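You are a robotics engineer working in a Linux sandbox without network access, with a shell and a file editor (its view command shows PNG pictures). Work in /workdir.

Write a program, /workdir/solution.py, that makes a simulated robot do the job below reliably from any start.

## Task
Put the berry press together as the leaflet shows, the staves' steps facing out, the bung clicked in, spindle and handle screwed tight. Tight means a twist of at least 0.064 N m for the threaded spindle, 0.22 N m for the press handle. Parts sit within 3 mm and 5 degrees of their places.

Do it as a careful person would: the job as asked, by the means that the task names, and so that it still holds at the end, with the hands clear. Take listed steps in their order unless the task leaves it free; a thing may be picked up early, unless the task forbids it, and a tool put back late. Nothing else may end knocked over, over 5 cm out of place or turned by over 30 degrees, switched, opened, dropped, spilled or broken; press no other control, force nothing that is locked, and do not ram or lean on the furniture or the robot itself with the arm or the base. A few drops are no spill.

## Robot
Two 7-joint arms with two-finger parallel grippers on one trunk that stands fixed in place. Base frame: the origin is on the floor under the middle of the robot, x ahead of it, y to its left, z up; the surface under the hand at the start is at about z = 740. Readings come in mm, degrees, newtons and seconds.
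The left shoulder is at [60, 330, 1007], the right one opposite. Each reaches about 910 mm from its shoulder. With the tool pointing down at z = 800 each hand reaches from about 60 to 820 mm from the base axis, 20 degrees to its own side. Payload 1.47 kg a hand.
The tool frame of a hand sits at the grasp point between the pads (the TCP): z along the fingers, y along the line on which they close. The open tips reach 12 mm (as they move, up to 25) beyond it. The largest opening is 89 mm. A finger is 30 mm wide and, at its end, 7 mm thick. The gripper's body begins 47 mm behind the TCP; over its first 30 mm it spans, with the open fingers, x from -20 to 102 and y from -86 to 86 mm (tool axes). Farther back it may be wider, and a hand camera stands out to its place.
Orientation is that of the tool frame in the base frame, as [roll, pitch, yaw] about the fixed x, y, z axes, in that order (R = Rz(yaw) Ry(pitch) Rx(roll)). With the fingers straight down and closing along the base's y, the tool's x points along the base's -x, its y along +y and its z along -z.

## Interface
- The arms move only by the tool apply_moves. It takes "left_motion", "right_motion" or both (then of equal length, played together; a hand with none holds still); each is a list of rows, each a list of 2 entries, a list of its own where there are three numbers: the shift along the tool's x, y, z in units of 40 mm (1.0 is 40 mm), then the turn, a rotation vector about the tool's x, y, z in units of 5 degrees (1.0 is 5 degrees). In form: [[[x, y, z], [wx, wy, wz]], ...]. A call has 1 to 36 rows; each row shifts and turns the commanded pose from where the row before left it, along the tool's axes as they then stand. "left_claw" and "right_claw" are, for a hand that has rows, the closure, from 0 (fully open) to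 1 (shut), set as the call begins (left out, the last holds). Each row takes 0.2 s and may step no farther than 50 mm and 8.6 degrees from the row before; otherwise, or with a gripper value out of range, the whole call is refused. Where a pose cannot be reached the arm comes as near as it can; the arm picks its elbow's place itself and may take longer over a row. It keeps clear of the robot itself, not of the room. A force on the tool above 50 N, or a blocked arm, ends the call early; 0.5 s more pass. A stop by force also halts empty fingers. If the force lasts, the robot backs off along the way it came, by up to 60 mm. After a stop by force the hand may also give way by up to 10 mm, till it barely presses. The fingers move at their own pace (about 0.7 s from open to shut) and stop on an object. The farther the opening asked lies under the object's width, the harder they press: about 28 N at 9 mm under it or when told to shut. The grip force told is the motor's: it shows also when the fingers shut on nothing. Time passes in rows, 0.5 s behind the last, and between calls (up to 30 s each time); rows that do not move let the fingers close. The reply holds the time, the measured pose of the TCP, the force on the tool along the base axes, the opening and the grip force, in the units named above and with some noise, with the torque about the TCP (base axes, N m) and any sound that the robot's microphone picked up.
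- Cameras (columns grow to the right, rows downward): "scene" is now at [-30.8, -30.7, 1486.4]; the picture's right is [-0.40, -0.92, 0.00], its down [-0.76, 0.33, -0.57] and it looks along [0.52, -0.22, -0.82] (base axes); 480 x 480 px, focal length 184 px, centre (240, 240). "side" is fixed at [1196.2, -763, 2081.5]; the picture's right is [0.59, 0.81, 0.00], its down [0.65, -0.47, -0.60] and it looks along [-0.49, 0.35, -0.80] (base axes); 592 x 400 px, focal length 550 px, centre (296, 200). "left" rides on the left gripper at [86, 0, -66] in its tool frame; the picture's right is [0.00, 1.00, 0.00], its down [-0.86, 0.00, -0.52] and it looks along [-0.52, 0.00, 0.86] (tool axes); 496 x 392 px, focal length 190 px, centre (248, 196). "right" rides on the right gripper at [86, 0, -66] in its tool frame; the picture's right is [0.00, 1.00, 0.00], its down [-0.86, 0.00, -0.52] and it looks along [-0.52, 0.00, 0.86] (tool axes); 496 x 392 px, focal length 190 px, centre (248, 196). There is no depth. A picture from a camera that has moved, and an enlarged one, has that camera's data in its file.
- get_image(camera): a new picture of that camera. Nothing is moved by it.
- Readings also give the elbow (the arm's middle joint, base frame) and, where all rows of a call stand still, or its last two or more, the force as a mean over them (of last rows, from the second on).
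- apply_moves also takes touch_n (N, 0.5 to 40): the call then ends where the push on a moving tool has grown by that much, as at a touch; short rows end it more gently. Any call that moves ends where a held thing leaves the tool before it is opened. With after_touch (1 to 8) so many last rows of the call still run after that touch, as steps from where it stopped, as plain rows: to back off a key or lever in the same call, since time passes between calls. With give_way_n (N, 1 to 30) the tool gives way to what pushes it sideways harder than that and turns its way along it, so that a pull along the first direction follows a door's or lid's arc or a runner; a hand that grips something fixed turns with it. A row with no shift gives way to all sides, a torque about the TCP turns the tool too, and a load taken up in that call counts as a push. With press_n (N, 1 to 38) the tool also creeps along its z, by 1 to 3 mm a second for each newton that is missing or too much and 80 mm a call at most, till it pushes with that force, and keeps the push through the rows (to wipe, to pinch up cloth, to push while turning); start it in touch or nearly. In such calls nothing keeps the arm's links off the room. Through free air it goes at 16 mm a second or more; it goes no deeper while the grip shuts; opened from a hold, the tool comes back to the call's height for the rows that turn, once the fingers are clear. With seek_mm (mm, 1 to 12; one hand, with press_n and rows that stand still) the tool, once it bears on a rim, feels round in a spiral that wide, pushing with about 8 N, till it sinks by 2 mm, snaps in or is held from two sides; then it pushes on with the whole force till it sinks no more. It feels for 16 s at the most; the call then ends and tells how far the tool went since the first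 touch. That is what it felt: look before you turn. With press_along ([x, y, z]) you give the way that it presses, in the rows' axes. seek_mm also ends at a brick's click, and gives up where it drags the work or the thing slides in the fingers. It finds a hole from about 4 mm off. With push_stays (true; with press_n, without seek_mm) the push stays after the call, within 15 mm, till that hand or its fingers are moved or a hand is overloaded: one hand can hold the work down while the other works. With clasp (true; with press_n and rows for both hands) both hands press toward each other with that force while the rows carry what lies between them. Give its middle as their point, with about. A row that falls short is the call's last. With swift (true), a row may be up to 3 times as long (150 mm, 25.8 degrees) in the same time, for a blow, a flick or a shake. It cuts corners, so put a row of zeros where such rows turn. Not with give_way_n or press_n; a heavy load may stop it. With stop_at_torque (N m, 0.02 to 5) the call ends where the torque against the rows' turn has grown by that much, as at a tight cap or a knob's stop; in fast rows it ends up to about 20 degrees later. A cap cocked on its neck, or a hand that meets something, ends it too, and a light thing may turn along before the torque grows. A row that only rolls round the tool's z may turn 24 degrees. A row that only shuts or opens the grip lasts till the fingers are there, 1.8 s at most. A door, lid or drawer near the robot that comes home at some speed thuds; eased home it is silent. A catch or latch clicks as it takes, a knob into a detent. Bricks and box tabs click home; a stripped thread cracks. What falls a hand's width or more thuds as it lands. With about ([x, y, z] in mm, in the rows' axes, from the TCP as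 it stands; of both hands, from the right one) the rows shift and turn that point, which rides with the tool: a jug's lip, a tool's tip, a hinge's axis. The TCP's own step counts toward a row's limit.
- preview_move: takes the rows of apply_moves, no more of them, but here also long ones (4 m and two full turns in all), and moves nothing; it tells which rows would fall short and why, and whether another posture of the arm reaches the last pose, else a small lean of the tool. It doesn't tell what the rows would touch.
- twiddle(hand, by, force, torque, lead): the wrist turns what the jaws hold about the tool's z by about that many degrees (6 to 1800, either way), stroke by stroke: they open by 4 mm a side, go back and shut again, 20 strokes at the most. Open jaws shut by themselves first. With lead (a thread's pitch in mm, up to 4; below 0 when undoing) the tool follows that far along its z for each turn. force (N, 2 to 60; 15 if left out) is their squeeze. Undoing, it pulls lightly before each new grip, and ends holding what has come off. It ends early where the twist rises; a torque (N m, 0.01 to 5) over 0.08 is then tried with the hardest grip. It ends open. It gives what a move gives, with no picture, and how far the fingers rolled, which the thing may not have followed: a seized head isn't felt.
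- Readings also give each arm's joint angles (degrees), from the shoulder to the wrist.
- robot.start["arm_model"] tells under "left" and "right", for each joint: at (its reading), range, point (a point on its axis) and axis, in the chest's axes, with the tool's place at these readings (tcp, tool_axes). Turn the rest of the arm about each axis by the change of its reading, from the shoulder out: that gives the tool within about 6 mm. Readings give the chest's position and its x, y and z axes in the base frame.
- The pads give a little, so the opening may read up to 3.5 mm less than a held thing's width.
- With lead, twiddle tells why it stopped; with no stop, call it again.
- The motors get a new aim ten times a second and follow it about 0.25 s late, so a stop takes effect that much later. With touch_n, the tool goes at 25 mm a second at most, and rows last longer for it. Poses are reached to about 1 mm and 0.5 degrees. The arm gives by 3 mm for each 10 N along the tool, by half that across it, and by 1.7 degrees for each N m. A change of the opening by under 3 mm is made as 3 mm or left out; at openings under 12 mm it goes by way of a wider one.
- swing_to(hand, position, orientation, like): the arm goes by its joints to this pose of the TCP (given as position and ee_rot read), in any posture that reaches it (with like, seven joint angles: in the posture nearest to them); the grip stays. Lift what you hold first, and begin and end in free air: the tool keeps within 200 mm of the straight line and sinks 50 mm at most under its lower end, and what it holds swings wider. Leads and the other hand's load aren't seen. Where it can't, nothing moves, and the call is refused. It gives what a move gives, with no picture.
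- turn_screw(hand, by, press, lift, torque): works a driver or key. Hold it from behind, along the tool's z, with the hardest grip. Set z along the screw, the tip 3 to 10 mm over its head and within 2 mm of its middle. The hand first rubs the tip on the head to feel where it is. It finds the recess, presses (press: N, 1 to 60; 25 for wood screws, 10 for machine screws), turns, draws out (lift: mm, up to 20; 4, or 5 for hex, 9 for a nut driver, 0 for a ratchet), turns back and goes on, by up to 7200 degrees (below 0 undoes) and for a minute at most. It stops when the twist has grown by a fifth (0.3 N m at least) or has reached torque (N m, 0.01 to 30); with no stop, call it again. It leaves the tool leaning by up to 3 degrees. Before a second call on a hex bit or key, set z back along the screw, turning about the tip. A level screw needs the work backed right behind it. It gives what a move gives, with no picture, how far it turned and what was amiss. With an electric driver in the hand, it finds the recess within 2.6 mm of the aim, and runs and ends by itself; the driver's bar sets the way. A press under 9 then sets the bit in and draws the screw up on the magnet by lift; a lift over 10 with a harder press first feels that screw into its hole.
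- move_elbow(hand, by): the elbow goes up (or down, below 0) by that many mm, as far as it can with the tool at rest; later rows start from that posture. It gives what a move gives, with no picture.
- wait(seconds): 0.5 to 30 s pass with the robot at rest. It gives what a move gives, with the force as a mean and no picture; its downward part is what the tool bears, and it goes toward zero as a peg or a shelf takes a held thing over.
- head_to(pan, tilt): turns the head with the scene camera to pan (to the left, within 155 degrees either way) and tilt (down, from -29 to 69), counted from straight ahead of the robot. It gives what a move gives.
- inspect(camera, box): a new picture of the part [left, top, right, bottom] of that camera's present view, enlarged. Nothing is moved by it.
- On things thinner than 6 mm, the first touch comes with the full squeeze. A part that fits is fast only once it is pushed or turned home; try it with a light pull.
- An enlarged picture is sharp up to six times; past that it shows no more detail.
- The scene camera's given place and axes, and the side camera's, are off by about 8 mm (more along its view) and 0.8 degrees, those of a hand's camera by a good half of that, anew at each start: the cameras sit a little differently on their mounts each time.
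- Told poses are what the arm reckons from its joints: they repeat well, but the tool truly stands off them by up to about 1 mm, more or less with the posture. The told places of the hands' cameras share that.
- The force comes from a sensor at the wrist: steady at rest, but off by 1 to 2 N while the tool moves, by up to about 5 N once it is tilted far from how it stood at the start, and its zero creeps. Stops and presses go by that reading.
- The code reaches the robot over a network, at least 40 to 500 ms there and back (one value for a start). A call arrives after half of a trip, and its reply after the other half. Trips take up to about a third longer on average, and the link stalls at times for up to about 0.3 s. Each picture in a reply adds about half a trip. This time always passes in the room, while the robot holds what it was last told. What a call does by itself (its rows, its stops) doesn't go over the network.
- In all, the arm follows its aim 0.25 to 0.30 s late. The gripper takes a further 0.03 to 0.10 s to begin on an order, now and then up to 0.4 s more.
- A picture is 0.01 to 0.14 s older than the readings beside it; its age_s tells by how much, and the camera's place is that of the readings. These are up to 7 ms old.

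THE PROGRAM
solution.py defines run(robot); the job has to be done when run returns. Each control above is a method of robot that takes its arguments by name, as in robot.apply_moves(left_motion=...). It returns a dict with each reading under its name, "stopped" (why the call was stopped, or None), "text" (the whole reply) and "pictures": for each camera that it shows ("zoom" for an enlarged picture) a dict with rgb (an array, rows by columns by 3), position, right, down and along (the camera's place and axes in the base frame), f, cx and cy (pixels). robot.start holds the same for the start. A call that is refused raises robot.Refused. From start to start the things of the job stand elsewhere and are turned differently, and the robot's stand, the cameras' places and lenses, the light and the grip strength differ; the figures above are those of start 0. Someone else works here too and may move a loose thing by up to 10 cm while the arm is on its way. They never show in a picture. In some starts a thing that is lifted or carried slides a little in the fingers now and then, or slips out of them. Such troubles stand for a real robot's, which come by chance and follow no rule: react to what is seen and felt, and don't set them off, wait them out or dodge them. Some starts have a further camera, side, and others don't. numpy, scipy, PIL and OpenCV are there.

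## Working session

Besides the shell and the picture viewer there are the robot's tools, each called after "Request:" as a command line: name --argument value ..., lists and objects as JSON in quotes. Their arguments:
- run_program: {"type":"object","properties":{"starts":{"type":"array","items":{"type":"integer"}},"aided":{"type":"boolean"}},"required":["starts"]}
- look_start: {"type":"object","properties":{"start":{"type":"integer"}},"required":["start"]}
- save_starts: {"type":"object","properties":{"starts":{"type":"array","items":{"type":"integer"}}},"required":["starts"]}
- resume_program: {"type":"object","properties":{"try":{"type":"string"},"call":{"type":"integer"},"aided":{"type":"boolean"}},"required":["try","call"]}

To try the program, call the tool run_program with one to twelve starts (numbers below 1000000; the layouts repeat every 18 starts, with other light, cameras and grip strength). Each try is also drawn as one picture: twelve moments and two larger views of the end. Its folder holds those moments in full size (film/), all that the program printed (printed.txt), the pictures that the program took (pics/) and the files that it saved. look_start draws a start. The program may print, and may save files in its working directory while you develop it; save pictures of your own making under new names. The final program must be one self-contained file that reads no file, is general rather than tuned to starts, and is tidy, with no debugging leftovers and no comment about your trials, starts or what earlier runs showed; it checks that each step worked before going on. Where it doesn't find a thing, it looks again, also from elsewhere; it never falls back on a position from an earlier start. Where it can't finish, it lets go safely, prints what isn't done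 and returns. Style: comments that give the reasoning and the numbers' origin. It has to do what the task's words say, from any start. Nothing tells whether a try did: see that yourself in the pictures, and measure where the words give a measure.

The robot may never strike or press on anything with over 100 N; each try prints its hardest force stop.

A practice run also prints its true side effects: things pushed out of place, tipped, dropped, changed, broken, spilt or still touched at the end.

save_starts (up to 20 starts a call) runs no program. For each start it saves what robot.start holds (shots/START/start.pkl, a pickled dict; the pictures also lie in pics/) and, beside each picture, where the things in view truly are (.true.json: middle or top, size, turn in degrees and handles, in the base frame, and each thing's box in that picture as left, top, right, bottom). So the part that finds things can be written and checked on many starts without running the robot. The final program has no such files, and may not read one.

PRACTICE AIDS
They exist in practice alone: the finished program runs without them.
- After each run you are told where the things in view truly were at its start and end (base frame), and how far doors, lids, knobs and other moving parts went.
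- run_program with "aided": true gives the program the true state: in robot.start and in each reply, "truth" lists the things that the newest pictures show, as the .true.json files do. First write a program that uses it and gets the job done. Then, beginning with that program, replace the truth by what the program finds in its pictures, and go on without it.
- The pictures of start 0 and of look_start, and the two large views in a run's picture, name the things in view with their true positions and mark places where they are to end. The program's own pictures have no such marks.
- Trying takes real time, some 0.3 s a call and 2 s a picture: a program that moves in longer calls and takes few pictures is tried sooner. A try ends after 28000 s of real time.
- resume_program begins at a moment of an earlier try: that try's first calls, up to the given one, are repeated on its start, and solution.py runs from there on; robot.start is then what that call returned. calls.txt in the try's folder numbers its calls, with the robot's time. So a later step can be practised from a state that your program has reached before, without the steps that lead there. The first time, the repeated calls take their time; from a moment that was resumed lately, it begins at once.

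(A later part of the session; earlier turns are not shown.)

```bash
cd /workdir; sed -n 1,470p src/f_job.py
```

```text
# ----------------------------------------------------------------------------------- job

AREA = (200, -900), (920, 480)      # where on the table the arms could reach anything
# True fits get a support of 0.5 to 0.9. Chance ones get 0.3, the best of a wide search 0.5.
SEEN, SURE = 0.42, 0.55

# The leaflet's steps, in its order. The spout points along the base's x.
SEATS = [
    Seat('the bung', BUNG, shift(83, 0, 22.3), entry=2),
    Seat('the plate', PLATE, shift(z=20) @ turn(z=90), entry=30),
    Seat('the spindle', SPINDLE, shift(z=48.5), entry=1.5, drop=0.7,
         thread=Thread(hold=88, width=11.5, pitch=1.25, torque=0.11, home=41.5, top=113)),
    *(Seat(f'stave {k + 1}', STAVE, turn(z=18 + 36 * k) @ shift(54, 0, 20), entry=19.5, lean=35)
      for k in range(10)),
    # The hoop sits snugly: the last 21 mm take about 6 N.
    Seat('the hoop', HOOP, shift(z=99.5) @ turn(z=90), entry=25, push=14),
    # This one is let go 3.5 mm over the plate, where the palm is about to meet the spindle.
    Seat('the lower block', BLOCK, shift(z=57.5), entry=97, drop=3.5),
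    # Tightening the handle can drag this one along by up to 4 degrees, so it starts 1.5 back.
    Seat('the upper block', BLOCK, shift(z=88) @ turn(z=91.5), entry=66.5),
    Seat('the washer', WASHER, shift(z=122), entry=32.5),
    Seat('the handle', HANDLE, shift(z=152.8), entry=1.7, drop=2.1,
         thread=Thread(hold=23, width=28, pitch=3.83, torque=0.27, home=133.2, top=26)),
]
# Where to aim when a part keeps standing on the rim of its seat. The tightest seats, those of
# the staves, catch within 1 mm, so no place inside the outer ring is farther from an aim.
PECKS = [radius * turn(z=angle)[:2, 0] for radius, count in ((0, 1), (1.4, 6), (2.8, 10))
         for angle in np.arange(count) * 360 / count]
PAUSE = [[[0, 0, 0], [0, 0, 0]]] * 4        # rows that stand still, for a push to build up


def trace(*a): np.set_printoptions(suppress=True); print('   ', *[np.round(x, 2) if isinstance(x, (float, np.ndarray, tuple)) else x for x in a], flush=True)  # DEV
def truths(job, name): return [x for x in job.right.reply.get('truth') or [] if name in x['name']]  # DEV


class Job:
    def __init__(self, robot):
        self.robot = robot
        self.right, self.left = Arm(robot, 'right'), Arm(robot, 'left')
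        self.base, self.leaflet = Thing(BASE), Thing(LEAFLET)
        rack, holder = Thing(RACK), Thing(HOLDER)
        # Large and plain things come first: once found they are masked out for the rest.
        self.inventory = [rack, holder] + [Thing(kind) for kind in (
            HOOP, HANDLE, BLOCK, BLOCK, PLATE, WASHER, STAND, BUNG)]
        self.inventory += [Thing(SPINDLE, HOLDER_SLOT, holder)]
        self.inventory += [Thing(STAVE, slot, rack) for slot in RACK_SLOTS]
        self.things = []            # those whose places are known
        self.area = AREA
        self.surveys = 0
        self.bearings = False       # whether the right camera is calibrated and the table known
        self.part = None            # the part that is being worked on

    # --- getting about

    def planner(self, part=None):
        return Planner(self.things, self.area, part)

    def travel(self, arm, goal, *onward):
        """Go to `goal` through free air, with the other arm out of the way, in a posture that
        also reaches the poses `onward`. Returns whether the arm can do that."""
        other = self.left if arm is self.right else self.right
        if gap(other.tool, other.parking)[0] > 60:
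            self.park(other)
        arm.lift_elbow()
        for parked in False, True:
            if parked:
                self.park(arm)
            way = self.planner(arm.load).way(arm, goal)
            if arm.reaches(*way, *onward):
                self.fly(arm, way)
                return True
            trace('no preview', parked, arm.side, arm.reply[arm.side + '_joint angles'], goal[:3, 3], *arm.split(goal), arm.why)  # DEV
        return False

    def fly(self, arm, way):
        stopped = arm.move(*way)
        self.check_hold(arm)
        if stopped:
            raise Setback(f'the {arm.side} hand was stopped on its way')
        distance, angle = gap(arm.tool, way[-1])
        if distance > 4 or angle > 3: trace('short', distance, angle, arm.reply[arm.side + '_joint angles'], re.findall(r'.*reach.*', arm.reply['text']))  # DEV
        if 4 < distance < 30 and angle < 10:    # a row that fell short has shifted the rest
            arm.move(way[-1])

    def park(self, arm):
        way = self.planner(arm.load).way(arm, arm.parking)
        # Where the straight way is barred, the hand only rises and then swings there.
        self.fly(arm, way if arm.reaches(*way) else way[:1])
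        arm.unwind()
        if gap(arm.tool, arm.parking)[0] > 60:
            self.fly(arm, self.planner(arm.load).way(arm, arm.parking))
        self.check_hold(arm)

    def approach(self, stance):
        self.travel(stance.arm, stance.hover, stance.tool)
        self.check_arrival(stance.arm, stance.hover, stance)

    @staticmethod
    def check_arrival(arm, pose, stance):
        distance, angle = gap(arm.tool, pose)
        if distance > 4 or angle > 3:
            arm.failures.append(stance.tool)
            raise Awkward(f'the {arm.side} arm fell short of its aim')

    def withdraw(self, arm):
        """Straight up, slowly at first, until the hand and its load are over all around."""
        points = self.planner(arm.load).underfoot
        near = np.linalg.norm(points[:, :2] - arm.tool[:2, 3], axis=1) < 110
        lowest = min([arm.tool[2, 3] - 28] + [part.skin()[:, 2].min() for part in arm.riders])
        rise = points[near, 2].max(initial=TABLE + 60) + 10 - lowest
        if rise > 0:
            start = arm.tool
            arm.move(raised(start, min(rise, 30)), step=8)
            if rise > 30:
                arm.move(raised(start, rise), step=25)

    # --- finding things

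    def learn_table_colour(self, arm, picture):
        """Colours are judged against the table's, which cancels the light and the camera."""
        x, y = np.mgrid[350:680:10, -700:350:10].reshape(2, -1)
        points = np.c_[x, y, np.full(x.size, TABLE)]
        arm.table_colour = np.median(picture.colours(points[picture.shows(points)]), 0)

    def find_base(self):
        """The base is found first, with the camera as it is, to calibrate the camera on it."""
        arm = self.right
        for y in (-250, 0, -500, -120, -380):
            self.travel(arm, tool_pose((440, y, HIGH), 180, 20))
            picture = arm.picture()
            self.learn_table_colour(arm, picture)
            if search(self.base, TopView([picture], *AREA), [], height_slack=25) > SEEN:
                self.base.pose = raised(self.base.pose, TABLE - self.base.pose[2, 3])
                self.things = [self.base]
                return
        raise Setback('the base is not in sight')

    def calibrate(self, arm):
        """Find how the camera truly sits on the hand, from views of the base. The right
        camera finds the base's place along with that; the left takes it as known."""
        base, group = self.base, [self.base] + self.base.riders
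        known, pictures, places = base.pose, [], []
        for distance, yaw, tilt in ((330, 215, 31), (215, 270, 0), (195, 180, 8), (245, 140, 31),
                                    (215, 80, 0), (260, 175, 40), (290, 120, 45), (290, 240, 45)):
            pose = arm.aim(carry(known, (0, 0, 30)), distance, yaw + arm.azimuth(known), tilt)
            if (len(pictures) == 5 or arm.strain(pose) > 5
                    or self.planner().spare(arm, pose, arm.opening) < 15
                    or not self.travel(arm, pose)):
                continue
            if arm.table_colour is None:
                self.learn_table_colour(arm, arm.picture())
            picture = arm.close_up([base], 35)
            # The mount may be off by 15 mm, and so may the first sight of the base.
            score = fit(group, [picture], self.things, (24, 24, 24, 0, 0, 5))
            trace('view', score, base.pose[:3, 3])  # DEV
            if score > SEEN:
                pictures.append(picture)
                places.append(base.pose[:3, 3] - known[:3, 3])
            base.pose = known
        if len(pictures) < (3 if arm is self.right else 1):
            raise Setback(f'the {arm.side} camera did not get a clear view of the base')
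        # Each view shows the base off by its own error, less the camera's shift on its mount.
        free = float(arm is self.right)
        rates = np.vstack([np.c_[free * np.eye(3), -p.camera[:3, :3]] for p in pictures])
        errors = np.linalg.lstsq(rates, np.concatenate(places), rcond=None)[0]
        base.pose, arm.mount = shift(*errors[:3]) @ known, arm.mount @ shift(*errors[3:])
        for _ in range(2):
            self.adjust_mount(pictures, free)
        if free:
            choose_lookalike(base, pictures, self.things, 1)
        arm.calibrated = True
        return pictures

    def adjust_mount(self, pictures, free=1.0):
        """Fit the camera's mount to the pictures, and if `free` also the base's place."""
        fit([self.base] + self.base.riders, pictures, self.things,
            free * np.array((3, 3, 3, 0, 0, 2)), mount_spread=(3, 3, 3, 1, 1, 1), search=False)
        trace('mount', self.base.pose[:3, 3], pictures[0].arm.mount[:3, 3], rotation_vector(pictures[0].arm.mount))  # DEV

    def overview(self):
        """Pictures of the whole table, each time from other places than the last."""
        x, y, yaw = ((450, 0, 180), (400, 70, 150), (480, -70, 205))[self.surveys % 3]
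        stops = [y - 560, y - 250, y + 60]
        self.surveys += 1
        pictures = []
        for y in sorted(stops, reverse=self.right.tool[1, 3] > stops[1]):
            self.travel(self.right, tool_pose((x, y, HIGH), yaw, 28))
            pictures += self.right.quarters()
        return pictures

    def take_stock(self, pictures):
        """Check where everything is, since any loose thing may have been moved."""
        base, known = self.base, self.things
        self.things = [base] + base.riders

        def confirm(thing):
            return fit([thing] + thing.riders, sharpest(pictures, thing.skin(), 4), known,
                       on_table(3, 2))

        exact = base.pose
        if confirm(base) > SURE or search(base, TopView(pictures, *self.area), []) < SURE:
            base.pose = exact
        score, pose = TopView(pictures, *self.area).leaflet()
        if score > 0.3:             # it shows with 0.6 to 0.9
            self.leaflet.pose = pose
        if score > 0.3 or self.leaflet in known:
            self.things.append(self.leaflet)
        self.things += self.left.riders + self.right.riders
        doubtful, fallen = {}, {}

        def accept(thing, results):
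            score, thing.pose = max(results, key=lambda result: result[0])
            trace('find', thing.kind.name, [float(round(r[0], 2)) for r in results], thing.middle, thing.pose[:3, 2], thing.pose[:3, 0])  # DEV
            if score > SEEN - 0.05:
                self.things += [thing] + thing.riders

        for thing in [thing for thing in self.inventory if not thing.host]:
            score = confirm(thing) if thing in known else 0
            if score > SURE:
                self.things += [thing] + thing.riders
            else:
                doubtful[thing] = score, thing.pose
        for thing, where_it_was in doubtful.items():
            found = self.find_on_table(thing, pictures)
            if thing.lost_at is not None and found[0] < SURE + 0.1:
                fallen[thing] = found
            else:
                accept(thing, [where_it_was, found])
        # These come last, as the hand has to go down among the other things to look for them.
        for thing, found in fallen.items():
            accept(thing, [found] + self.find_fallen(thing, pictures))

    def find_on_table(self, thing, pictures):
        return search(thing, TopView(pictures, *self.area, self.things), self.things), thing.pose

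    def find_fallen(self, part, wide):
        """Search for a part that may be in a seat or lean on something: where it went missing,
        then, as it can bounce far, all around that. Returns a list of (support, pose)."""
        close = self.look_around(part)
        results = [self.find_on_table(part, close)] if len(close) > 1 else []
        # It may have dropped into a seat, or stuck on its way in.
        for (host, pose), height in product(part.haunts, (0, 7, 14, 21)):
            part.pose = raised(host.pose @ pose, height)
            results.append((self.judge(part, close + wide, (4, 4, 4, 5, 5, 5)) - 0.03, part.pose))
        reach = Heap.CELL * Heap.REACH
        tile = np.mgrid[-reach:reach:7j, -reach:reach:7j, 40:41].reshape(3, -1).T
        things = cKDTree(self.planner().points[:, :2])
        for step in sorted(2 * reach * np.mgrid[-1:2, -1:2].reshape(2, -1).T, key=np.linalg.norm):
            place = np.r_[part.lost_at[:2] + step, TABLE]
            pictures = [picture for picture in close if picture.shows(place + tile).mean() > 0.4]
            pictures += sharpest(wide, place + tile, 2 if pictures else 4)
            if len(pictures) > 1 and things.query(place[:2])[0] < 1.5 * reach:
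                results.append(self.search_heap(part, Heap(pictures, place, self.things),
                                                close + wide))
            if any(score > SURE + 0.05 for score, _ in results):
                break
        return results

    def judge(self, part, pictures, spread):
        """Fit the part to the pictures that show it best. Returns its support less all doubts."""
        pictures = sharpest(pictures, part.skin(), 5)
        score = fit([part], pictures, self.things, spread)
        # Chance fits are best where a single view is all there is.
        eyes = {picture.told[:3, 3].round().tobytes() for picture in pictures
                if picture.shows(part.skin(), self.things).mean() > 0.3}
        # The table's edge, with all that shows beyond it, makes for chance fits as well.
        border = min(*part.middle[:2] - self.area[0], *self.area[1] - part.middle[:2])
        score -= 0.2 * (len(eyes) < 2) + np.interp(border, (0, 50), (0.3, 0))
        sockets = [thing for thing in self.things if part.kind in SOCKETS.get(thing.kind, ())
                   and abs(part.pose[2, 2]) > 0.9]
        return (score - 0.2 * (overhang(part, self.things) > 2)
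                - doubts(part, pictures, self.things, sockets))

    def search_heap(self, part, heap, pictures):
        results = []
        for part.pose in heap.candidates(part.kind, 30):
            # With all six freedoms, chance fits get better too.
            results.append((self.judge(part, pictures, (4, 4, 4, 6, 6, 6)) - 0.05, part.pose))
        score, part.pose = max(results, key=lambda result: result[0])
        pictures = sharpest(pictures, part.skin(), 5)
        score += max(-support([part], pictures, self.things)
                     + choose_lookalike(part, pictures, self.things, 2), 0)
        clearance = heap.clearance(part)
        trace('fallen', heap.middle, score, part.middle, part.pose[:3, 2], clearance)  # DEV
        return score, raised(part.pose, -clearance * (abs(clearance) < 3))

    def look_around(self, part):
        """Close pictures, from up to five sides, of where the part went missing."""
        point = np.r_[part.lost_at[:2], TABLE + 50]
        arm = min((arm for arm in (self.right, self.left) if arm.calibrated),
                  key=lambda arm: np.linalg.norm(point - arm.shoulder))
        if arm.load:
            return []
        part.pose, pictures = shift(*point - part.kind.middle), []
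        for yaw, tilt in ((90, 0), (180, 31), (180, 0), (180, 60), (270, 0), (240, 60), (120, 60)):
            poses = [arm.aim(point, distance, yaw + arm.azimuth(part.pose), tilt)
                     for distance in (320, 390, 460)]
            poses = [pose for pose in poses if arm.strain(pose) < 5
                     and self.planner().spare(arm, pose, arm.opening) > 15]
            if poses and len(pictures) < 5 and self.travel(arm, poses[0]):
                pictures.append(arm.close_up([part], 80))
        return pictures

    def get_bearings(self):
        for arm in self.left, self.right:
            arm.move(raised(arm.tool, HIGH - arm.tool[2, 3]), opening=FULL_OPENING)
        for arm in self.left, self.right:
            self.park(arm)
        self.find_base()
        close = self.calibrate(self.right)
        wide = self.overview()
        # Only where the base lies off the picture's middle does the camera's roll show.
        for _ in range(2):
            self.adjust_mount(close + wide)
        self.base.pose = raised(self.base.pose, TABLE - self.base.pose[2, 3])
        self.area = TopView(wide, *AREA).table_edges(self.base.pose[:2, 3])
        self.take_stock(wide)
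        self.bearings = True
        return True

    def next_part(self, kind):
        """The loose part of that kind that is nearest to the right arm. One that is hemmed
        in waits for its neighbours to go."""
        parts = [thing for thing in self.things
                 if thing.kind is kind and thing.host is not self.base]
        if not parts:
            raise Setback(f'no loose {kind.name} is in sight')
        return min(parts, key=lambda part: (part.snags,
                                            np.linalg.norm(part.middle - self.right.shoulder)))

    def take_out(self, part, pose, arm=None):
        """The part leaves its rack, holder or seat, which is noted as a place to look for it."""
        if isinstance(part.host, Thing):
            part.haunts = [haunt for haunt in part.haunts if haunt[0] is not part.host]
            part.haunts.append((part.host, part.local))
        part.put(pose, arm)

    def lose(self, part):
        """The part is not where it was thought to be."""
        self.take_out(part, part.pose)
        self.things.remove(part)
        if part.lost_at is None:
            part.lost_at = part.middle

    def doubt(self, part):
        """What passed for the part may be something else: look for it elsewhere."""
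        part.decoys.append(part.middle)
        self.lose(part)
        if len(part.decoys) > 4:
            raise Impasse(f'the {part.kind.name} is nowhere to be found within reach')

    # --- taking and leaving

    def check_hold(self, arm):
        if arm.load and arm.opening < 0.4 * arm.grasp:
            part = arm.load
            trace('lost', arm.opening, arm.tool[:3, 3], arm.reply['text'][-300:])  # DEV
            self.lose(part)
            raise Setback(f'the {part.kind.name} has slipped out of the fingers')

    def all_holds(self, part):
        return [(arm, grip) for arm in (self.right, self.left) for grip in part.kind.grips]

    def first_leg(self, part, holds, seat):
        return self.planner(part).route(holds, self.all_holds(part), seat,
                                        self.base.pose @ seat.pose)

    def pick(self, part, seat):
        """Take the part in the grip that leads on best toward its seat."""
        stances = self.planner(part).stances(self.all_holds(part), part.pose)
        leg = self.first_leg(part, {hold: stance.cost for hold, stance in stances.items()}, seat)
        if leg:
            stance = stances[leg.arm, leg.grip]
            trace('pick', part.kind.name, part.middle, leg.arm.side, 'grip', part.kind.grips.index(leg.grip), 'cost', stance.cost, leg.cost, 'direct' if leg.seat else leg.tool[:3, 3], 'yaw', *leg.arm.split(stance.tool))  # DEV
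            return self.take(part, stance, seat)
        part.snags, self.part = part.snags + 1, None
        if part.snags > 1 or not part.host:     # a stave in the rack first waits its turn
            self.dislodge(part, seat)
        raise Awkward(f'there is no way to get the {part.kind.name} to its seat')

    def dislodge(self, part, seat):
        """Take the part anyhow and put it down in the open. If it is hemmed in, do that with
        a loose part next to it."""
        near = cKDTree(part.skin())
        gaps = {thing: near.query(thing.skin())[0].min() for thing in self.things
                if thing is part or (thing.kind.grips and not thing.host)}
        for thing in sorted((thing for thing in gaps if gaps[thing] < 25), key=gaps.get):
            stance = self.planner(thing).makeshift_stance((self.right, self.left))
            trace('makeshift', thing.kind.name, stance and (stance.cost, stance.grip.width, *stance.tool[:3, 3], *stance.tool[:3, 2]))  # DEV
            if stance:
                self.take(thing, stance, seat)
                if stance.arm.load:
                    self.put_aside(stance.arm)
                raise Setback(f'the {thing.kind.name} had to be moved into the open')
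        self.doubt(part)
        raise Setback(f'the fingers cannot get at the {part.kind.name}')

    def take(self, part, stance, seat):
        """Grip the part and lift it."""
        arm, grip = stance.arm, stance.grip
        if not arm.calibrated:
            self.calibrate(arm)
        self.approach(stance)

        before = part.pose
        self.sight(arm, part)
        if gap(part.pose, before)[0] > 6 or gap(part.pose, before)[1] > 10:
            raise Awkward(f'the {part.kind.name} lies otherwise than it seemed')

        tool = part.pose @ inverse(before) @ stance.tool
        planner = self.planner(part)
        opening = next((opening for opening in (grip.wide, (grip.wide + grip.loose) / 2)
                        if planner.spare(arm, tool, opening) > 3), grip.loose)
        arm.move(raised(tool, arm.tool[2, 3] - tool[2, 3]), opening=opening)
        self.descend(arm, tool, stance, slack=3.5)      # the shallowest grip is twice as deep
        if not arm.reply['stopped']:
            arm.settle(tool)
        arm.jaws(0)
        trace('gripped', arm.opening, arm.force, gap(arm.tool, tool))  # DEV
        # The pads give by up to 3.5 mm. A part that is gripped askew turns flat between them.
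        least = grip.width - 4.5 if grip in part.kind.grips else 0.4 * grip.width
        if not least < arm.opening < grip.width + 2.5:
            arm.jaws(opening)
            self.lose(part)
            raise Setback(f'the fingers did not get the {part.kind.name}')
        self.take_out(part, tool @ inverse(grip.tool), arm)
        arm.grip, arm.grasp = grip, arm.opening
        f0 = arm.force  # DEV
        arm.feel(raised(tool, 30), 8.0, step=8)
        trace('lifted', part.kind.name, arm.force - f0, arm.force, arm.reply['stopped'])  # DEV
        self.check_hold(arm)
        if arm.reply['stopped']:    # no loose part resists that much
            arm.move(tool)
            if gap(part.pose, self.base.pose @ seat.pose)[0] < 15:      # it has caught in its seat
                return self.release(arm, self.base.pose @ raised(seat.pose, -seat.drop), self.base)
            self.release(arm, part.pose, None)
            self.doubt(part)
            raise Setback(f'what the fingers took for the {part.kind.name} is stuck')
        part.lost_at, part.decoys = None, []
        arm.move(raised(tool, stance.hover[2, 3] - stance.tool[2, 3]))
        self.check_hold(arm)

    def sight(self, arm, part):
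        """Locate the part from just above it."""
        before, picture = part.pose, arm.close_up([part], 25)
        upright = before[2, 2] > 0.5
        spin = 0 if upright and part.kind.fold == ROUND else 1
        # From above a lean is hard to see, so it is allowed for only where nothing else fits.
        free = 0 if abs(part.skin()[:, 2].min() - TABLE) < 1 else 1
        score = refit([part], [picture], self.things, (4, 4, 0, 0, 0, 4 * spin),
                      (20, 20, 0, 4 * free, 4 * free, 20 * spin))
        trace('sight', score, part.pose[:3, 3] - before[:3, 3], gap(part.pose, before)[1])  # DEV
        if part.kind is STAVE or not upright:
            score = choose_lookalike(part, [picture], self.things, 2)
        if score < SEEN:
            part.pose = before
            self.doubt(part)
            raise Setback(f'the {part.kind.name} is not where it was')

    def descend(self, arm, pose, stance, slack=2.0):
        """Down to `pose`, or to within `slack` of it, through what should be free air."""
        for _ in range(2):          # the force reads 1 to 2 N off while the tool moves
            arm.feel(pose, 3.0, step=5)
            self.check_hold(arm)
            if not arm.reply['stopped'] or gap(arm.tool, pose)[0] < slack:
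                return self.check_arrival(arm, pose, stance)
            trace('touch', arm.tool[:3, 3] - pose[:3, 3], arm.force)  # DEV
            arm.move(raised(arm.tool, 4))
        if not stance.seat:
```

```bash
cd /workdir; sed -n 470,900p src/f_job.py
```

```text
        if not stance.seat:
            arm.failures.append(stance.tool)
        raise Setback(f'the {arm.side} hand met something on its way down')

    def see_held(self, arm):
        """Find whether the part has slid down or swivelled between the pads on the way."""
        part, pads = arm.load, arm.tool @ shift(z=PAD_MIDDLE)
        pads = pads @ turn(y=np.degrees(np.arctan2(-pads[2, 0], -pads[2, 2])))  # z points down
        before, picture = part.pose, arm.close_up([part], 20)
        results = [(SEEN - 0.1, before)]
        # The more freedom a guess has, the more must speak for it; most of all with the
        # spindle, whose two long edges fit any lean nearly as well.
        doubt = 0.08 if part.kind is SPINDLE else 0.03
        guesses = [(slide, (0, 1, 3, 0, 0, 0), slide / 500) for slide in (0, 5, 10)]
        guesses += [(5, (0, 1, 8, 0, 30, 0), doubt), (5, (10, 1, 20, 0, 25, 0), doubt + 0.05)]
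        for slide, spread, handicap in guesses:
            part.pose = shift(*slide * pads[:3, 2]) @ before
            score = fit([part], [picture], self.things, spread, pads)
            results.append((score - handicap, part.pose))
        score, part.pose = max(results, key=lambda result: result[0])
        d = inverse(pads) @ part.pose @ inverse(before) @ pads; trace('held', score, d[:3, 3], rotation_vector(d), [float(round(r[0], 2)) for r in results[1:]])  # DEV

    def see_press(self, arm):
        base = self.base
        before, picture = base.pose, arm.close_up([base])
        # The parts in it have play, so the base alone counts.
        score = refit([base], [picture], self.things, (2, 2, 2, 0, 0, 0.5), (15, 15, 2, 0, 0, 8),
                      before)
        correct_depth(base, picture, base.middle, (0, 0, 1), base.pose[2, 3] - TABLE)
        trace('press', score, base.pose[:3, 3], rotation_vector(turn(z=180) @ base.pose)[2])  # DEV
        if score < SEEN:
            base.pose = before
            raise Setback('the base is not where it was')

    def deliver(self, arm, seat):
        """Bring the held part to its seat, or to a stop on the table."""
        part = arm.load
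        grip = copy.copy(arm.grip)
        grip.tool = inverse(part.local)
        stance = self.first_leg(part, {(arm, grip): 0}, seat)
        if not stance:
            self.put_aside(arm)
            raise Setback(f'the {part.kind.name} cannot get to its seat as it is held')
        trace('deliver', 'seat' if stance.seat else stance.tool[:3, 3], stance.cost, *arm.split(stance.tool))  # DEV
        self.approach(stance)
        self.see_held(arm)
        goal = stance.part_pose
        tool = goal @ inverse(part.local)
        lean = np.degrees(np.arccos(np.clip(-tool[2, 2], -1, 1)))
        if (self.planner(part).spare(arm, tool, grip.loose) < -0.5 or arm.strain(tool) == np.inf
                or stance.seat and lean > seat.lean + 1):
            raise Awkward(f'the {part.kind.name} has shifted in the fingers')
        if stance.seat:
            return self.insert(part, seat, inverse(self.base.pose) @ goal, stance)
        arm.move(raised(tool, stance.hover[2, 3] - stance.tool[2, 3]))
        self.descend(arm, raised(tool, 35), stance)
        early = self.set_down(arm, tool)
        self.release(arm, goal, None)
        if abs(early) > 8:
            self.lose(part)
            raise Setback(f'the {part.kind.name} had shifted in the fingers')
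        self.withdraw(arm)

    def set_down(self, arm, tool):
        """Lower the load until it touches. Returns how far above `tool` that was."""
        arm.feel(raised(tool, 8), 3.0, step=5)
        early = arm.feel(raised(tool, -10), 1.5, step=1.5) - 10
        trace('set down', early, arm.force)  # DEV
        self.check_hold(arm)
        return early

    def release(self, arm, pose, host):
        arm.load.put(pose, host)
        arm.jaws(arm.grip.loose)

    # --- setting in

    def insert(self, part, seat, local, stance):
        """Lower the held part into its seat, whose pose in the base's frame is `local`."""
        arm = self.right

        def tool(height, offset=(0, 0)):
            return shift(*offset, height) @ self.base.pose @ local @ inverse(part.local)

        part.haunts.append((self.base, raised(local, -seat.drop)))
        top = stance.hover[2, 3] - stance.tool[2, 3]
        arm.move(tool(top))
        self.see_press(arm)
        if top > seat.entry + 50:
            # Seen from close by, the base shares the errors with which the part was seen.
            self.descend(arm, tool(seat.entry + 12), stance)
            self.see_press(arm)
        self.descend(arm, tool(seat.entry + 6), stance)
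        free, rim = arm.force[2], seat.entry
        arm.sounds.clear()
        # A thread is wide at its mouth, and each try to start it tugs at the parts around.
        for offset in PECKS[:7] if seat.thread else PECKS:
            aim = tool(rim + 4, offset)
            if arm.tool[2, 3] < aim[2, 3] - 1:      # off the rim first, so as not to drag on it
                arm.move(raised(arm.tool, aim[2, 3] - arm.tool[2, 3]), step=8)
            arm.settle(aim, 0.3)
            left = arm.feel(tool(-2, offset), 2.5) - 2
            rim = max(rim, left)    # it seems higher if the part has slid down since it was seen
            trace('insert', np.round(offset, 1), left, arm.force, arm.tool[:2, 3] - tool(0)[:2, 3])  # DEV
            if 1 < left < max(rim - 2.2, 4) and not seat.thread:    # in, but rubbing
                left = arm.feel(tool(-0.5, offset), seat.push) - 0.5
                trace('pushed', left, arm.force)  # DEV
            self.check_hold(arm)
            # Far under the rim, what is left to go is only such a slide.
            if (left < 10 and self.start_thread(part, free) if seat.thread
                    else left < np.clip(seat.entry / 2, 4, 12)):
                return self.release(arm, self.base.pose @ raised(local, -seat.drop), self.base)
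        raise Setback(f'{seat.name} would not enter its seat')

    def finish(self, part, seat):
        """Fasten the part that was just let go, and make sure of it."""
        if seat.thread:
            self.screw(part, seat)
        else:
            self.withdraw(self.right)
        if part.kind is SPINDLE:
            self.square_plate()
        elif part.kind is HOOP:
            self.level_hoop(part)
        elif not seat.thread:
            self.check_seated(part, seat)
        if part.kind is BUNG:
            self.click(part)

    def misfit(self, part):
        """How far the part is off its place, as the right camera shows it now: the greater of
        its top's offset in mm and its turn in degrees."""
        expected, picture = part.pose, self.right.close_up([part], 20)
        top = 0, 0, part.kind.shape.skin[:, 2].max()
        spin = 0 if part.kind.fold == ROUND else 6
        score = fit([part], [picture], self.things, (3, 3, 5, 1, 1, spin))
        rise = (carry(part.pose, top) - carry(expected, top))[2]
        if abs(rise) < 7:           # no more than the error in depth from this far
            correct_depth(part, picture, carry(part.pose, top), (0, 0, 1), rise)
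        offset = np.linalg.norm(carry(part.pose, top) - carry(expected, top))
        angle = abs(rotation_vector(inverse(expected) @ part.pose)).max()
        trace('seated', part.kind.name, score, rise, offset, rotation_vector(inverse(expected) @ part.pose))  # DEV
        part.pose = expected
        return max(offset, 0.75 * angle) if score > SEEN else np.inf

    def check_seated(self, part, seat, tolerance=3.0):
        """Look whether the part is where it was left; in doubt, also from the other side."""
        arm = self.right
        if self.misfit(part) < tolerance:
            return
        for yaw in (130, 230):
            pose = arm.aim(part.middle, 260, yaw + arm.azimuth(part.pose), 25)
            if self.travel(arm, pose) and self.misfit(part) < tolerance:
                return
        self.lose(part)
        raise Setback(f'{seat.name} does not sit as it should')

    def start_thread(self, part, free):
        """Turn the part by 200 degrees under a light push, so that it stays on when let go.
        True if it then resists a pull. `free` is what the tool bears with the part in the air."""
        arm = self.right
        down = (-arm.tool[2, :3]).tolist()
        arm.play(PAUSE, press_n=5, press_along=down)
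        axis = shift(*part.pose[:3, 3])
        poses = [axis @ turn(z=-8 * k) @ inverse(axis) @ arm.tool for k in range(1, 26)]
        arm.play(arm.rows(poses), press_n=5, press_along=down, stop_at_torque=0.15)
        self.check_hold(arm)
        height = arm.tool[2, 3]
        trace('rolled', arm.tool[:3, 3], arm.force, arm.reply['stopped'])  # DEV
        # The arm gives, so each of these steps either lifts the part or pulls 3 N harder.
        for _ in range(8):
            arm.move(raised(arm.tool, 1.2))
            trace('pulled', arm.tool[2, 3] - height, arm.force, free)  # DEV
            self.check_hold(arm)
            if arm.force[2] < free - 3:
                arm.move(raised(arm.tool, -1.5))
                return True
            if arm.tool[2, 3] > height + 2.5:
                break
        return False

    def screw(self, part, seat):
        """Screw the part down until it is tight, and feel whether it has got all the way."""
        arm, thread = self.right, seat.thread
        tips, tight = Grip((0, 0, thread.hold), 0, thread.width, 5), False
        for _ in range(8):          # twice the turns that the thread is long
            self.withdraw(arm)
            part.local = raised(part.local, self.touch(part, thread.top))
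            left = part.local[2, 3] - thread.home
            if tight:
                self.withdraw(arm)
                if abs(left) > 3:
                    raise Impasse(f'{seat.name} has seized {left:.0f} mm short of its place')
                return
            arm.move(raised(arm.tool, 5))
            arm.jaws(tips.loose)
            yaw = arm.split(arm.tool)[1] + arm.azimuth(arm.tool)
            tool = tool_pose((part.pose @ tips.tool)[:3, 3], yaw)
            arm.move(tool, step=5)
            arm.settle(tool)
            trace('ready', left, arm.tool[:3, 3], gap(arm.tool, tool))  # DEV
            height = arm.tool[2, 3]
            reply = arm.read(self.robot.twiddle(hand='right', by=720, force=20,
                                                torque=thread.torque, lead=thread.pitch))
            trace('twiddle', arm.tool[:3, 3], re.findall(r'(?:fingers|strokes|stopped).*', reply['text']))  # DEV
            part.local = raised(part.local, arm.tool[2, 3] - height)
            tight = 'torque asked for' in reply['text']
        raise Impasse(f'{seat.name} does not get tight')

    def reach_for(self, part, grips, turns):
        """Bring the right hand over a seated part, ready for the easiest of the grips."""
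        planner = self.planner(part)
        stances = [planner.stance(self.right, grip, part.pose, 30, turns=turns) for grip in grips]
        if not any(stances):
            raise Setback(f'the fingers cannot get at the {part.kind.name}')
        stance = min(filter(None, stances), key=lambda stance: stance.cost)
        self.right.jaws(stance.grip.loose)
        self.approach(stance)
        return stance

    def touch(self, part, height):
        """Put the shut fingertips on the part's top, which should be `height` over its
        underside. Returns how much higher it is."""
        stance = self.reach_for(part, [Grip((0, 0, height), 0, 0, 0)], ANY_TURN)
        self.descend(self.right, raised(stance.tool, 12), stance)
        left = self.right.feel(raised(stance.tool, -5), 2.0) - 5
        trace('top', left, self.right.force)  # DEV
        return left

    def click(self, bung):
        """Press the bung home with the shut fingers: open ones would slip on it at 28 N."""
        arm = self.right

        def is_home():              # it snaps as it goes in, and pops as it comes out
            heard = [sound for sound in arm.sounds if sound in ('snap', 'click', 'pop')]
            return bool(heard) and heard[-1] != 'pop'

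        left = self.touch(bung, 36)
        if left > 1.8 or left < -3:
            self.withdraw(arm)
            if left < 0:
                self.lose(bung)
                raise Setback('the bung has fallen over')
            self.take_out(bung, raised(bung.pose, left))
            raise Awkward('the bung stands on the rim of its hole')
        # Pushing straight down, the arm springs outward with a third of that force and cocks
        # the bung. Aimed 31 degrees toward the shoulder, the push is plumb and a sixth harder.
        slant = (inverse(arm.tool) @ turn(z=arm.azimuth(arm.tool)) @ turn(y=31))[:3, 2]
        for force in (9, 15, 21, 26, 31, 36):       # push fits take 5 to 35 N
            if not is_home():
                arm.play(PAUSE, press_n=force, press_along=(-slant).tolist())
                trace('click', force, arm.tool[:3, 3], arm.force, arm.sounds)  # DEV
        arm.play(PAUSE, press_n=1, press_along=(-slant).tolist())   # ease off the same way
        trace('eased', arm.tool[:3, 3], arm.force, arm.sounds)  # DEV
        self.withdraw(arm)
        if not is_home():
            self.lose(bung)
            raise Setback('the bung did not click in')
        bung.local = raised(bung.local, -1.5)

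    def see_from_above(self, part, spread):
        """The pose of a seated part as seen from straight over the press, where the errors in
        depth do no harm. The base is located in the same view, so that other errors cancel."""
        arm, point = self.right, carry(self.base.pose, (0, 0, part.local[2, 3]))
        poses = [arm.aim(point, 260, yaw + arm.azimuth(self.base.pose), 31)
                 for yaw in (180, 150, 210, 120, 240)]
        if not any(self.travel(arm, pose) for pose in sorted(poses, key=arm.strain)):
            raise Setback('the camera cannot get over the press')
        self.see_press(arm)
        place = part.pose
        score = fit([part], [arm.close_up([part], 15)], self.things, spread)
        seen, part.pose = part.pose, place
        trace('above', part.kind.name, score, seen[:3, 3] - place[:3, 3], rotation_vector(seen @ inverse(place)))  # DEV
        if score < SEEN:
            self.lose(part)
            raise Setback(f'the {part.kind.name} is not in its seat')
        return seen

    def square_plate(self):
        """The spindle can drag the plate round. Jaws that shut on its cleat turn it back."""
        arm, plate = self.right, next(part for part in self.base.riders if part.kind is PLATE)
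        for _ in range(3):
            seen = self.see_from_above(plate, (3, 3, 0, 0, 0, 30))
            if gap(seen, plate.pose)[1] < 2.5 and gap(seen, plate.pose)[0] < 2.5:
                return
            # The hand leans away from the spindle. Each degree moves the cleat's end by 0.6 mm.
            play = 6 + 0.7 * gap(seen, plate.pose)[1]
            stance = self.reach_for(plate, [Grip((30, 0, 18.5), 180, 31, play, -35, PAD)], None)
            self.descend(arm, stance.tool, stance)
            arm.settle(stance.tool)
            arm.jaws(0)
            arm.jaws(stance.grip.loose)
            self.withdraw(arm)
        raise Setback('the plate does not stay square')

    def level_hoop(self, hoop):
        """Pushed by one lug the snug hoop stays up on the other side, and it springs aside when
        let go. So it is taken by either lug in turn, centred and pushed down."""
        arm = self.right
        for count, lug in enumerate([(-80, 0, 4), (80, 0, 4)] * 3):
            seen = self.see_from_above(hoop, (5, 5, 8 if count else 20, 8, 8, 5))
            offset = carry(seen, lug) - carry(hoop.pose, lug)
            aside = np.linalg.norm((seen - hoop.pose)[:2, 3])
            if count >= 2 and aside < 1.2 + 0.2 * count and gap(seen, hoop.pose)[1] < 3:
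                return
            stance = self.reach_for(hoop, [Grip(lug, across, 15.5, 6) for across in (0, 180)],
                                    [STILL])
            self.descend(arm, shift(*offset) @ stance.tool, stance)
            arm.settle(shift(*offset) @ stance.tool)
            arm.jaws(0)
            rest = arm.force[2]
            for _ in range(16):
                arm.move(raised(stance.tool, arm.tool[2, 3] - 1.8 - stance.tool[2, 3]), step=3)
                trace('lug', arm.tool[:3, 3] - stance.tool[:3, 3], arm.force, [(t['centre'], t['handles']) for t in truths(self, 'hoop')])  # DEV
                if arm.force[2] - rest > 10:
                    break
            arm.jaws(stance.grip.loose)
            self.withdraw(arm)
            trace('hoop', [(t['centre'], t['handles']) for t in truths(self, 'hoop')])  # DEV
        raise Setback('the hoop does not stay centred')

    # --- the whole

    def advance(self, seat):
        """The next move toward getting a part into that seat. True once it is in for good."""
        if self.part not in self.things:
            self.part = self.next_part(seat.kind)
        part = self.part
        if part.kind is HOOP and not part.host:
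            # Once it has slipped over the staves, lifting it would pull them out.
            for place in seat.pose, seat.pose @ ABOUT:
                distance, angle = gap(part.pose, self.base.pose @ raised(place, 10))
                if distance < 15 and angle < 12:
                    part.put(self.base.pose @ place, self.base)
        if part.host is self.base:
            self.finish(part, seat)
            self.part, self.left.failures, self.right.failures = None, [], []
            return True
        if isinstance(part.host, Arm):
            self.deliver(part.host, seat)
        else:
            self.pick(part, seat)
        return False

    def persist(self, aim, step):
        """Repeat `step` until it returns True, with a new look around after each setback."""
        setbacks, unsure = 0, False
        for _ in range(40):
            try:
                if unsure and self.bearings:
                    self.take_stock(self.overview())
                unsure = False
                if step():
                    return
            except (Setback, self.robot.Refused) as why:
                print(f'Setback in {aim}: {why}.')
                for arm in self.left, self.right:
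                    self.withdraw(arm)
                    if not arm.load:
                        arm.jaws(FULL_OPENING)      # out of the camera's view
                if not isinstance(why, Awkward):
                    unsure, setbacks = True, setbacks + 1
                    if setbacks > 7:
                        break
        raise Impasse(f'{aim} did not succeed')

    def put_aside(self, arm):
        """Leave what the hand holds on a bare spot in easy reach, to settle as it will."""
        part = arm.load
        planner = self.planner(part)
        for spot in planner.free_spots(shift(400, 120 * arm.sign)):
            low = shift(*spot - part.middle[:2], TABLE - part.skin()[:, 2].min()) @ arm.tool
            if (np.linalg.norm(spot - arm.shoulder[:2]) < 580 and arm.strain(low) < np.inf
                    and planner.spare(arm, raised(low, 4), arm.grip.loose) > 0
                    and self.travel(arm, raised(low, CRUISE), low)):
                self.set_down(arm, low)
                self.release(arm, part.pose, None)
                return self.lose(part)

    def leave(self):
        """Let go of everything and take the hands away."""
        for arm in self.left, self.right:
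            try:
                self.withdraw(arm)
                if arm.load:
                    self.put_aside(arm)
                    self.withdraw(arm)
                self.park(arm)
            except (Setback, self.robot.Refused) as why:
                print(f'The {arm.side} hand could not be put away: {why}.')


def run(robot):
    job, to_do = Job(robot), list(SEATS)
    try:
        job.persist('finding the parts', job.get_bearings)
        while to_do:
            trace('=====', to_do[0].name, job.right.reply['time'])  # DEV
            job.persist(f'fitting {to_do[0].name}', lambda: job.advance(to_do[0]))
            to_do.pop(0)
        print('The press is together.')
    except Impasse as why:
        print(f'Giving up: {why}. Not done: {", ".join(seat.name for seat in to_do)}.')
    finally:
        job.leave()
```

```bash
cd /workdir; cat src/c_arm.py; grep -n "BLOCK" -A28 src/b_parts.py | sed -n 1,120p
```

```text
# ----------------------------------------------------------------------------------- arm

FULL_OPENING = 88.8
# The hand camera in the tool frame, from the task: columns right, down, along, position.
CAMERA = np.array([[0, -0.8556, -0.5176, 86], [1, 0, 0, 0], [0, -0.5176, 0.8556, -66],
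                   [0, 0, 0, 1]])
# From the arm model: the two long links, and the wrist's centre behind and beside the TCP.
UPPER_ARM, FOREARM, WRIST_BEHIND, WRIST_ASIDE = 297.7, 351.2, 247.0, 76.0
LONGEST_STRETCH = UPPER_ARM + FOREARM - 9       # the elbow is kept a little bent
HIGH = TABLE + 345                  # the hands clear the leaflet, the tallest thing, by 50 mm
PARKED_JOINTS = [-30, -32, -5, 126, -3, 85, -84]        # either arm, with the elbow up


def gripper_boxes(opening):
    """The hand as boxes (low corner, high corner) in the tool frame, for y >= 0 only: it is
    symmetric. The first five are one finger with its links, then comes the palm."""
    half, tip = opening / 2, tip_length(opening)
    return np.array([
        [(-PAD, half, tip - 8), (PAD, half + 7, tip)],
        [(-PAD, half, tip - 40), (PAD, half + 12, tip - 8)],
        [(-PAD, half, tip - 47), (PAD, half + 17, tip - 34)],
        [(-19, half, tip - 56), (19, min(half + 34, 80), tip - 47)],
        [(-20, min(half, 20), -75), (20, min(half + 50, 86), tip - 56)],
        [(-22, -50, -70), (30, 50, -46.5)],
        [(-42, -64, -165), (42, 64, -66)],              # body
        [(62, -27, -125), (120, 27, -50)],              # camera
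        [(-62, -30, -126), (-33, 30, -73)],             # connector
        [(-62, -62, -300), (62, 62, -150)],             # flange
    ], float)


class Arm:
    """One arm, with its latest readings and its camera."""

    def __init__(self, robot, side):
        self.robot, self.side = robot, side
        self.sign = 1 if side == 'left' else -1
        self.shoulder = np.array([60, 330 * self.sign, 1007.0])
        self.parking = tool_pose((310, 520 * self.sign, HIGH), 180 - 50 * self.sign)
        self.mount = STILL          # the camera's true pose in the frame of its told one
        self.calibrated = False
        self.table_colour = None
        self.riders, self.grip = [], None       # the part that it holds, and how
        self.grasp = 0.0            # the opening with which it took that part
        self.failures = []          # poses that it turned out not to reach
        self.sounds = []
        self.why = ''  # DEV
        self.read(robot.start)

    @property
    def pose(self):
        return self.tool

    @property
    def load(self):
        return self.riders[0] if self.riders else None

    def read(self, reply):
        self.reply = reply
        for line in reply.get('text', '').splitlines():
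            if line.startswith('heard'):
                self.sounds += re.findall(r'\w+', line)[1:]
        self.tool = shift(*reply[self.side + '_position'])
        self.tool[:3, :3] = Rotation.from_euler('xyz', reply[self.side + '_ee_rot'],
                                                degrees=True).as_matrix()
        self.force = np.array(reply[self.side + '_force'])
        self.opening = reply[self.side + '_gripper_width']
        return reply

    # --- reach

    def azimuth(self, pose):
        x, y = pose[:2, 3] - self.shoulder[:2]
        return np.degrees(np.arctan2(y, x))

    def wrist(self, pose):
        """From the shoulder to the wrist's centre, with the elbow up."""
        axis = pose[:3, 2]
        behind = pose[:3, 3] - WRIST_BEHIND * axis - self.shoulder
        aside = behind - axis * (behind @ axis)
        return behind - WRIST_ASIDE * aside / max(np.linalg.norm(aside), 1e-6)

    def split(self, pose):
        """The pose's lean (a rotation vector) and its yaw counted from the arm's direction."""
        pivot = np.cross((0, 0, -1), pose[:3, 2])
        size = np.linalg.norm(pivot)
        lean = pivot / max(size, 1e-9) * np.degrees(np.arctan2(size, -pose[2, 2]))
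        upright = turn(*-lean) @ pose
        yaw = np.degrees(np.arctan2(-upright[0, 1], upright[1, 1]))
        return lean, (yaw - self.azimuth(pose)) % 360

    def strain(self, pose):
        """0 for an easy pose, growing toward the arm's limits, infinite beyond them."""
        stretch = np.linalg.norm(self.wrist(pose))
        # The last joint's stops lie at yaws of 5 and 355 when the elbow is up.
        winding = abs(self.split(pose)[1] - 180)
        if not 135 < stretch < LONGEST_STRETCH or winding > 160:
            return np.inf
        return (max(0, stretch - 610) / 10 + max(0, 220 - stretch) / 20
                + max(0, winding - 110) / 15)

    def failed_at(self, pose):
        return any(distance < 30 and angle < 20
                   for distance, angle in (gap(pose, failure) for failure in self.failures))

    # --- moving

    def path(self, start, end, step=45.0, from_here=False):
        """Poses on the straight way, turning so that the last joint never meets its stop."""
        (lean0, yaw0), (lean1, yaw1) = self.split(start), self.split(end)
        if from_here:
            joint = self.reply[self.side + '_joint angles'][6]
            yaw0 += 360 * round((180 + self.sign * joint - yaw0) / 360)
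        if gap(start, end)[1] < 15 and abs(yaw1 - yaw0) > 300:
            yaw1 += 360 * round((yaw0 - yaw1) / 360)
        yaw0, yaw1 = yaw0 + self.azimuth(start), yaw1 + self.azimuth(end)
        way = end[:3, 3] - start[:3, 3]
        angle = abs(yaw1 - yaw0) + np.linalg.norm(lean1 - lean0)
        count = int(max(np.linalg.norm(way) / step, angle / 8)) + 1
        return [shift(*start[:3, 3] + s * way) @ turn(*lean0 + s * (lean1 - lean0))
                @ turn(z=yaw0 + s * (yaw1 - yaw0)) @ DOWN
                for s in np.arange(1, count + 1) / count]

    def rows(self, poses):
        """The rows that lead through the poses, in units of 40 mm and 5 degrees."""
        steps = [inverse(a) @ b for a, b in zip([self.tool] + poses, poses)]
        return [[(s[:3, 3] / 40).tolist(), (rotation_vector(s) / 5).tolist()] for s in steps]

    def play(self, rows, opening=None, **options):
        """Run the rows. Returns why they were stopped, or None."""
        if opening is not None:
            options[self.side + '_claw'] = float(np.clip(1 - opening / FULL_OPENING, 0, 1))
        for first in range(0, len(rows), 36):
            options[self.side + '_motion'] = rows[first:first + 36]
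            if self.read(self.robot.apply_moves(**options))['stopped']:
                break
        return self.reply['stopped']

    def track(self, stops, step):
        poses = self.path(self.tool, stops[0], step, from_here=True)
        for start, end in zip(stops, stops[1:]):
            poses += self.path(start, end, step)
        return poses

    def move(self, *stops, step=45.0, **options):
        return self.play(self.rows(self.track(stops, step)), **options)

    def reaches(self, *stops):
        """Whether the arm can follow that way from its present posture."""
        poses = self.track(stops, 45)
        poses = poses[::-(len(poses) // 36 + 1)][::-1]      # a preview has 36 rows at most
        try:
            reply = self.robot.preview_move(**{self.side + '_motion': self.rows(poses)})
        except self.robot.Refused:  # too long to be previewed
            return False
        self.why = re.findall('.*fall short.*', reply['text'])  # DEV
        return 'fall short' not in reply['text']

    def feel(self, pose, force, step=2.0):
        """Go toward `pose` until the push has grown by `force`. Rows of 2 mm make 10 mm/s,
        at which the late stop adds little. Returns how far above `pose` the tool ends."""
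        self.move(pose, step=step, touch_n=force)
        return self.tool[2, 3] - pose[2, 3]

    def settle(self, pose, tolerance=0.5):
        """Go there and take out the error that the joints' friction leaves."""
        for _ in range(5):
            distance, angle = gap(self.tool, pose)
            if distance < tolerance and angle < 0.4:
                break
            self.move(pose)

    def jaws(self, opening):
        self.play([[[0, 0, 0], [0, 0, 0]]], opening)

    def lift_elbow(self):
        """The elbow sags sideways over many moves, which would eat up the joints' ranges."""
        wrist = self.wrist(self.tool)
        length = np.linalg.norm(wrist)
        along = (UPPER_ARM ** 2 - FOREARM ** 2 + length ** 2) / (2 * length)
        rise = wrist[2] / length
        highest = (self.shoulder[2] + along * rise
                   + np.sqrt(max(0, (UPPER_ARM ** 2 - along ** 2) * (1 - rise ** 2))))
        sag = highest - self.reply[self.side + '_elbow'][2]
        if sag > 45:
            try:
                self.read(self.robot.move_elbow(hand=self.side, by=float(min(sag, 150))))
            except self.robot.Refused:
                pass

    def forward(self, joints):
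        """The tool's pose at these joint angles, by the arm model."""
        model = self.robot.start['arm_model'][self.side]
        pose = shift(*self.robot.start['chest position'])
        for angle, at, point, axis in zip(joints, model['at'], model['point'], model['axis']):
            joint = shift(*point)
            pose = pose @ joint @ turn(*(angle - at) * np.array(axis)) @ inverse(joint)
        tool = shift(*model['tcp'])
        tool[:3, :3] = Rotation.from_matrix(np.transpose(model['tool_axes'])).as_matrix()
        return pose @ tool

    def swing(self, pose, joints):
        """Go there by the joints, to the posture nearest to `joints`. False if that is refused."""
        orientation = Rotation.from_matrix(pose[:3, :3]).as_euler('xyz', degrees=True)
        try:
            self.read(self.robot.swing_to(hand=self.side, position=pose[:3, 3].tolist(),
                                          orientation=orientation.tolist(), like=list(joints)))
        except self.robot.Refused:
            trace('swing refused', self.reply[self.side + '_joint angles'])  # DEV
            return False
        trace('swung', self.reply[self.side + '_joint angles'], self.reply['stopped'])  # DEV
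        return not self.reply['stopped']

    def unwind(self):
        """Take the parking place in the posture with the most freedom. Straight moves can leave
        the shoulder half a turn from that, with two of its joints near their stops."""
        joints = self.reply[self.side + '_joint angles']
        if (gap(self.tool, self.parking)[0] < 60
                and abs(np.subtract(joints, PARKED_JOINTS)).max() < 25
                or self.swing(self.parking, PARKED_JOINTS)):
            return
        # They can also fold the wrist over. Unfolding it takes the tool farther off the straight
        # line than one swing may, so it goes in stages, provided that they all stay high.
        stages = np.linspace(joints, PARKED_JOINTS, 11)[1:].tolist()
        poses = [self.forward(stage) for stage in stages]
        if all(pose[2, 3] > HIGH - 40 for pose in poses):
            for pose, stage in zip(poses, stages):
                self.swing(pose, stage)     # those with the wrist nearly straight may be refused

    # --- looking

    def camera(self):
        return self.tool @ CAMERA @ self.mount

    def aim(self, point, distance, yaw, tilt):
        """The tool's pose from which the camera looks straight at `point`."""
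        camera = tool_pose((0, 0, 0), yaw, tilt) @ CAMERA
        return tool_pose(point - distance * camera[:3, 2] - camera[:3, 3], yaw, tilt)

    def picture(self, box=None):
        if box is None:
            data = self.robot.get_image(camera=self.side)['pictures'][self.side]
        else:
            data = self.robot.inspect(camera=self.side, box=box)['pictures']['zoom']
        return Picture(self, data)

    def close_up(self, things, border=15.0):
        """A picture enlarged on the things, with a border of so many mm."""
        whole = self.robot.start['pictures'][self.side]
        size = np.array(whole['rgb'].shape[1::-1])
        points = carry(inverse(self.camera()), np.vstack([thing.skin() for thing in things]))
        scale = whole['f'] / points[:, 2:].clip(30)
        low = ((points[:, :2] - border) * scale).min(0) + (whole['cx'], whole['cy'])
        high = ((points[:, :2] + border) * scale).max(0) + (whole['cx'], whole['cy'])
        low, high = low.clip(0, size), high.clip(0, size)
        half = size / 2 * np.clip(((high - low) / size).max(), 1 / 6, 1)   # sharp up to six times
        middle = np.clip((low + high) / 2, half, size - half)
        return self.picture([round(value) for value in (*middle - half, *middle + half)])

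    def quarters(self):
        """The whole view in four enlarged pictures that overlap a little."""
        height, width = self.robot.start['pictures'][self.side]['rgb'].shape[:2]
        w, h = round(0.54 * width), round(0.54 * height)
        pictures = [self.picture([u, v, u + w, v + h])
                    for u in (0, width - w) for v in (0, height - h)]
        for picture in pictures:
            picture.mask = picture.without(self.riders)
        return pictures

260:BLOCK = Kind('block', block_shape(), (-0.7, -0.19), fold=2, reversible=True,
261-             lying=[turn(x=90), turn(y=90)],
262-             grips=grips_from_above((0, 0, 15), 0, 30, 4)
263-             + grips_from_above((0, 0, 27.3), 0, 30, 4, cost=2)
264-             + grips_from_above((0, 0, 15), 90, 67.6, 5, cost=6)
265-             + [grip for side in (0, 180) for grip in
266-                standing_up((0, 0, 31), side + 90, 67.6, 14.85)
267-                + standing_up((0, 0, 31), side, 30, 33.8)
268-                + grips_when_lying((0, 0, 17), side + 90, 67.6, 14.85)
269-                + grips_when_lying((0, 0, 17), side, 30, 33.8)])
270-WASHER = Kind('washer', round_shape(20.6, 11.2, 6.7), (-0.27, 0.23), fold=ROUND, reversible=True,
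271-              grips=grips_from_above((0, 0, 2), 0, 41, 5))
272-HANDLE = Kind('handle', handle_shape(), (-0.66, -0.38), fold=2, reversible=True,
273-              grips=grips_from_above((0, 0, 6), 0, 28, 5))
274-
275-RACK_SLOTS = [shift(x, 54 * k, 6) for x in (25, -25) for k in range(-2, 3)]
276-HOLDER_SLOT = shift(z=4.8)
277-# The models leave out the holes, so these seem to run into one another when they fit together.
278-SOCKETS = {BASE: (BUNG, PLATE, SPINDLE, STAVE), RACK: (STAVE,), HOLDER: (SPINDLE,), STAND: (BUNG,),
279:           PLATE: (SPINDLE,), SPINDLE: (BLOCK, WASHER, HANDLE)}
280-
281-
282-class Thing:
283-    """One thing on the table, in a hand or in the press."""
284-
285-    def __init__(self, kind, pose=STILL, host=None):
286-        """With a `host` (the rack, the holder, a hand or the base) it moves along with that."""
287-        self.kind, self.host, self.riders = kind, None, []
288-        self.local = pose
289-        self.put(pose, host)
290-        self.haunts = []            # (host, pose in it): where to look first if it goes missing
291-        self.decoys = []            # where it seemed to be from afar, but was not
292-        self.lost_at = None         # where it went missing, until a hand has it again
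293-        self.snags = 0              # how often no way was found to take it
294-
295-    @property
296-    def pose(self):
297-        return self.host.pose @ self.local if self.host else self.local
298-
299-    @pose.setter
300-    def pose(self, pose):
301-        self.local = inverse(self.host.pose) @ pose if self.host else pose
302-
303-    def put(self, pose, host=None):
304-        if self.host:
305-            self.host.riders.remove(self)
306-        self.host = host
307-        if host:
```

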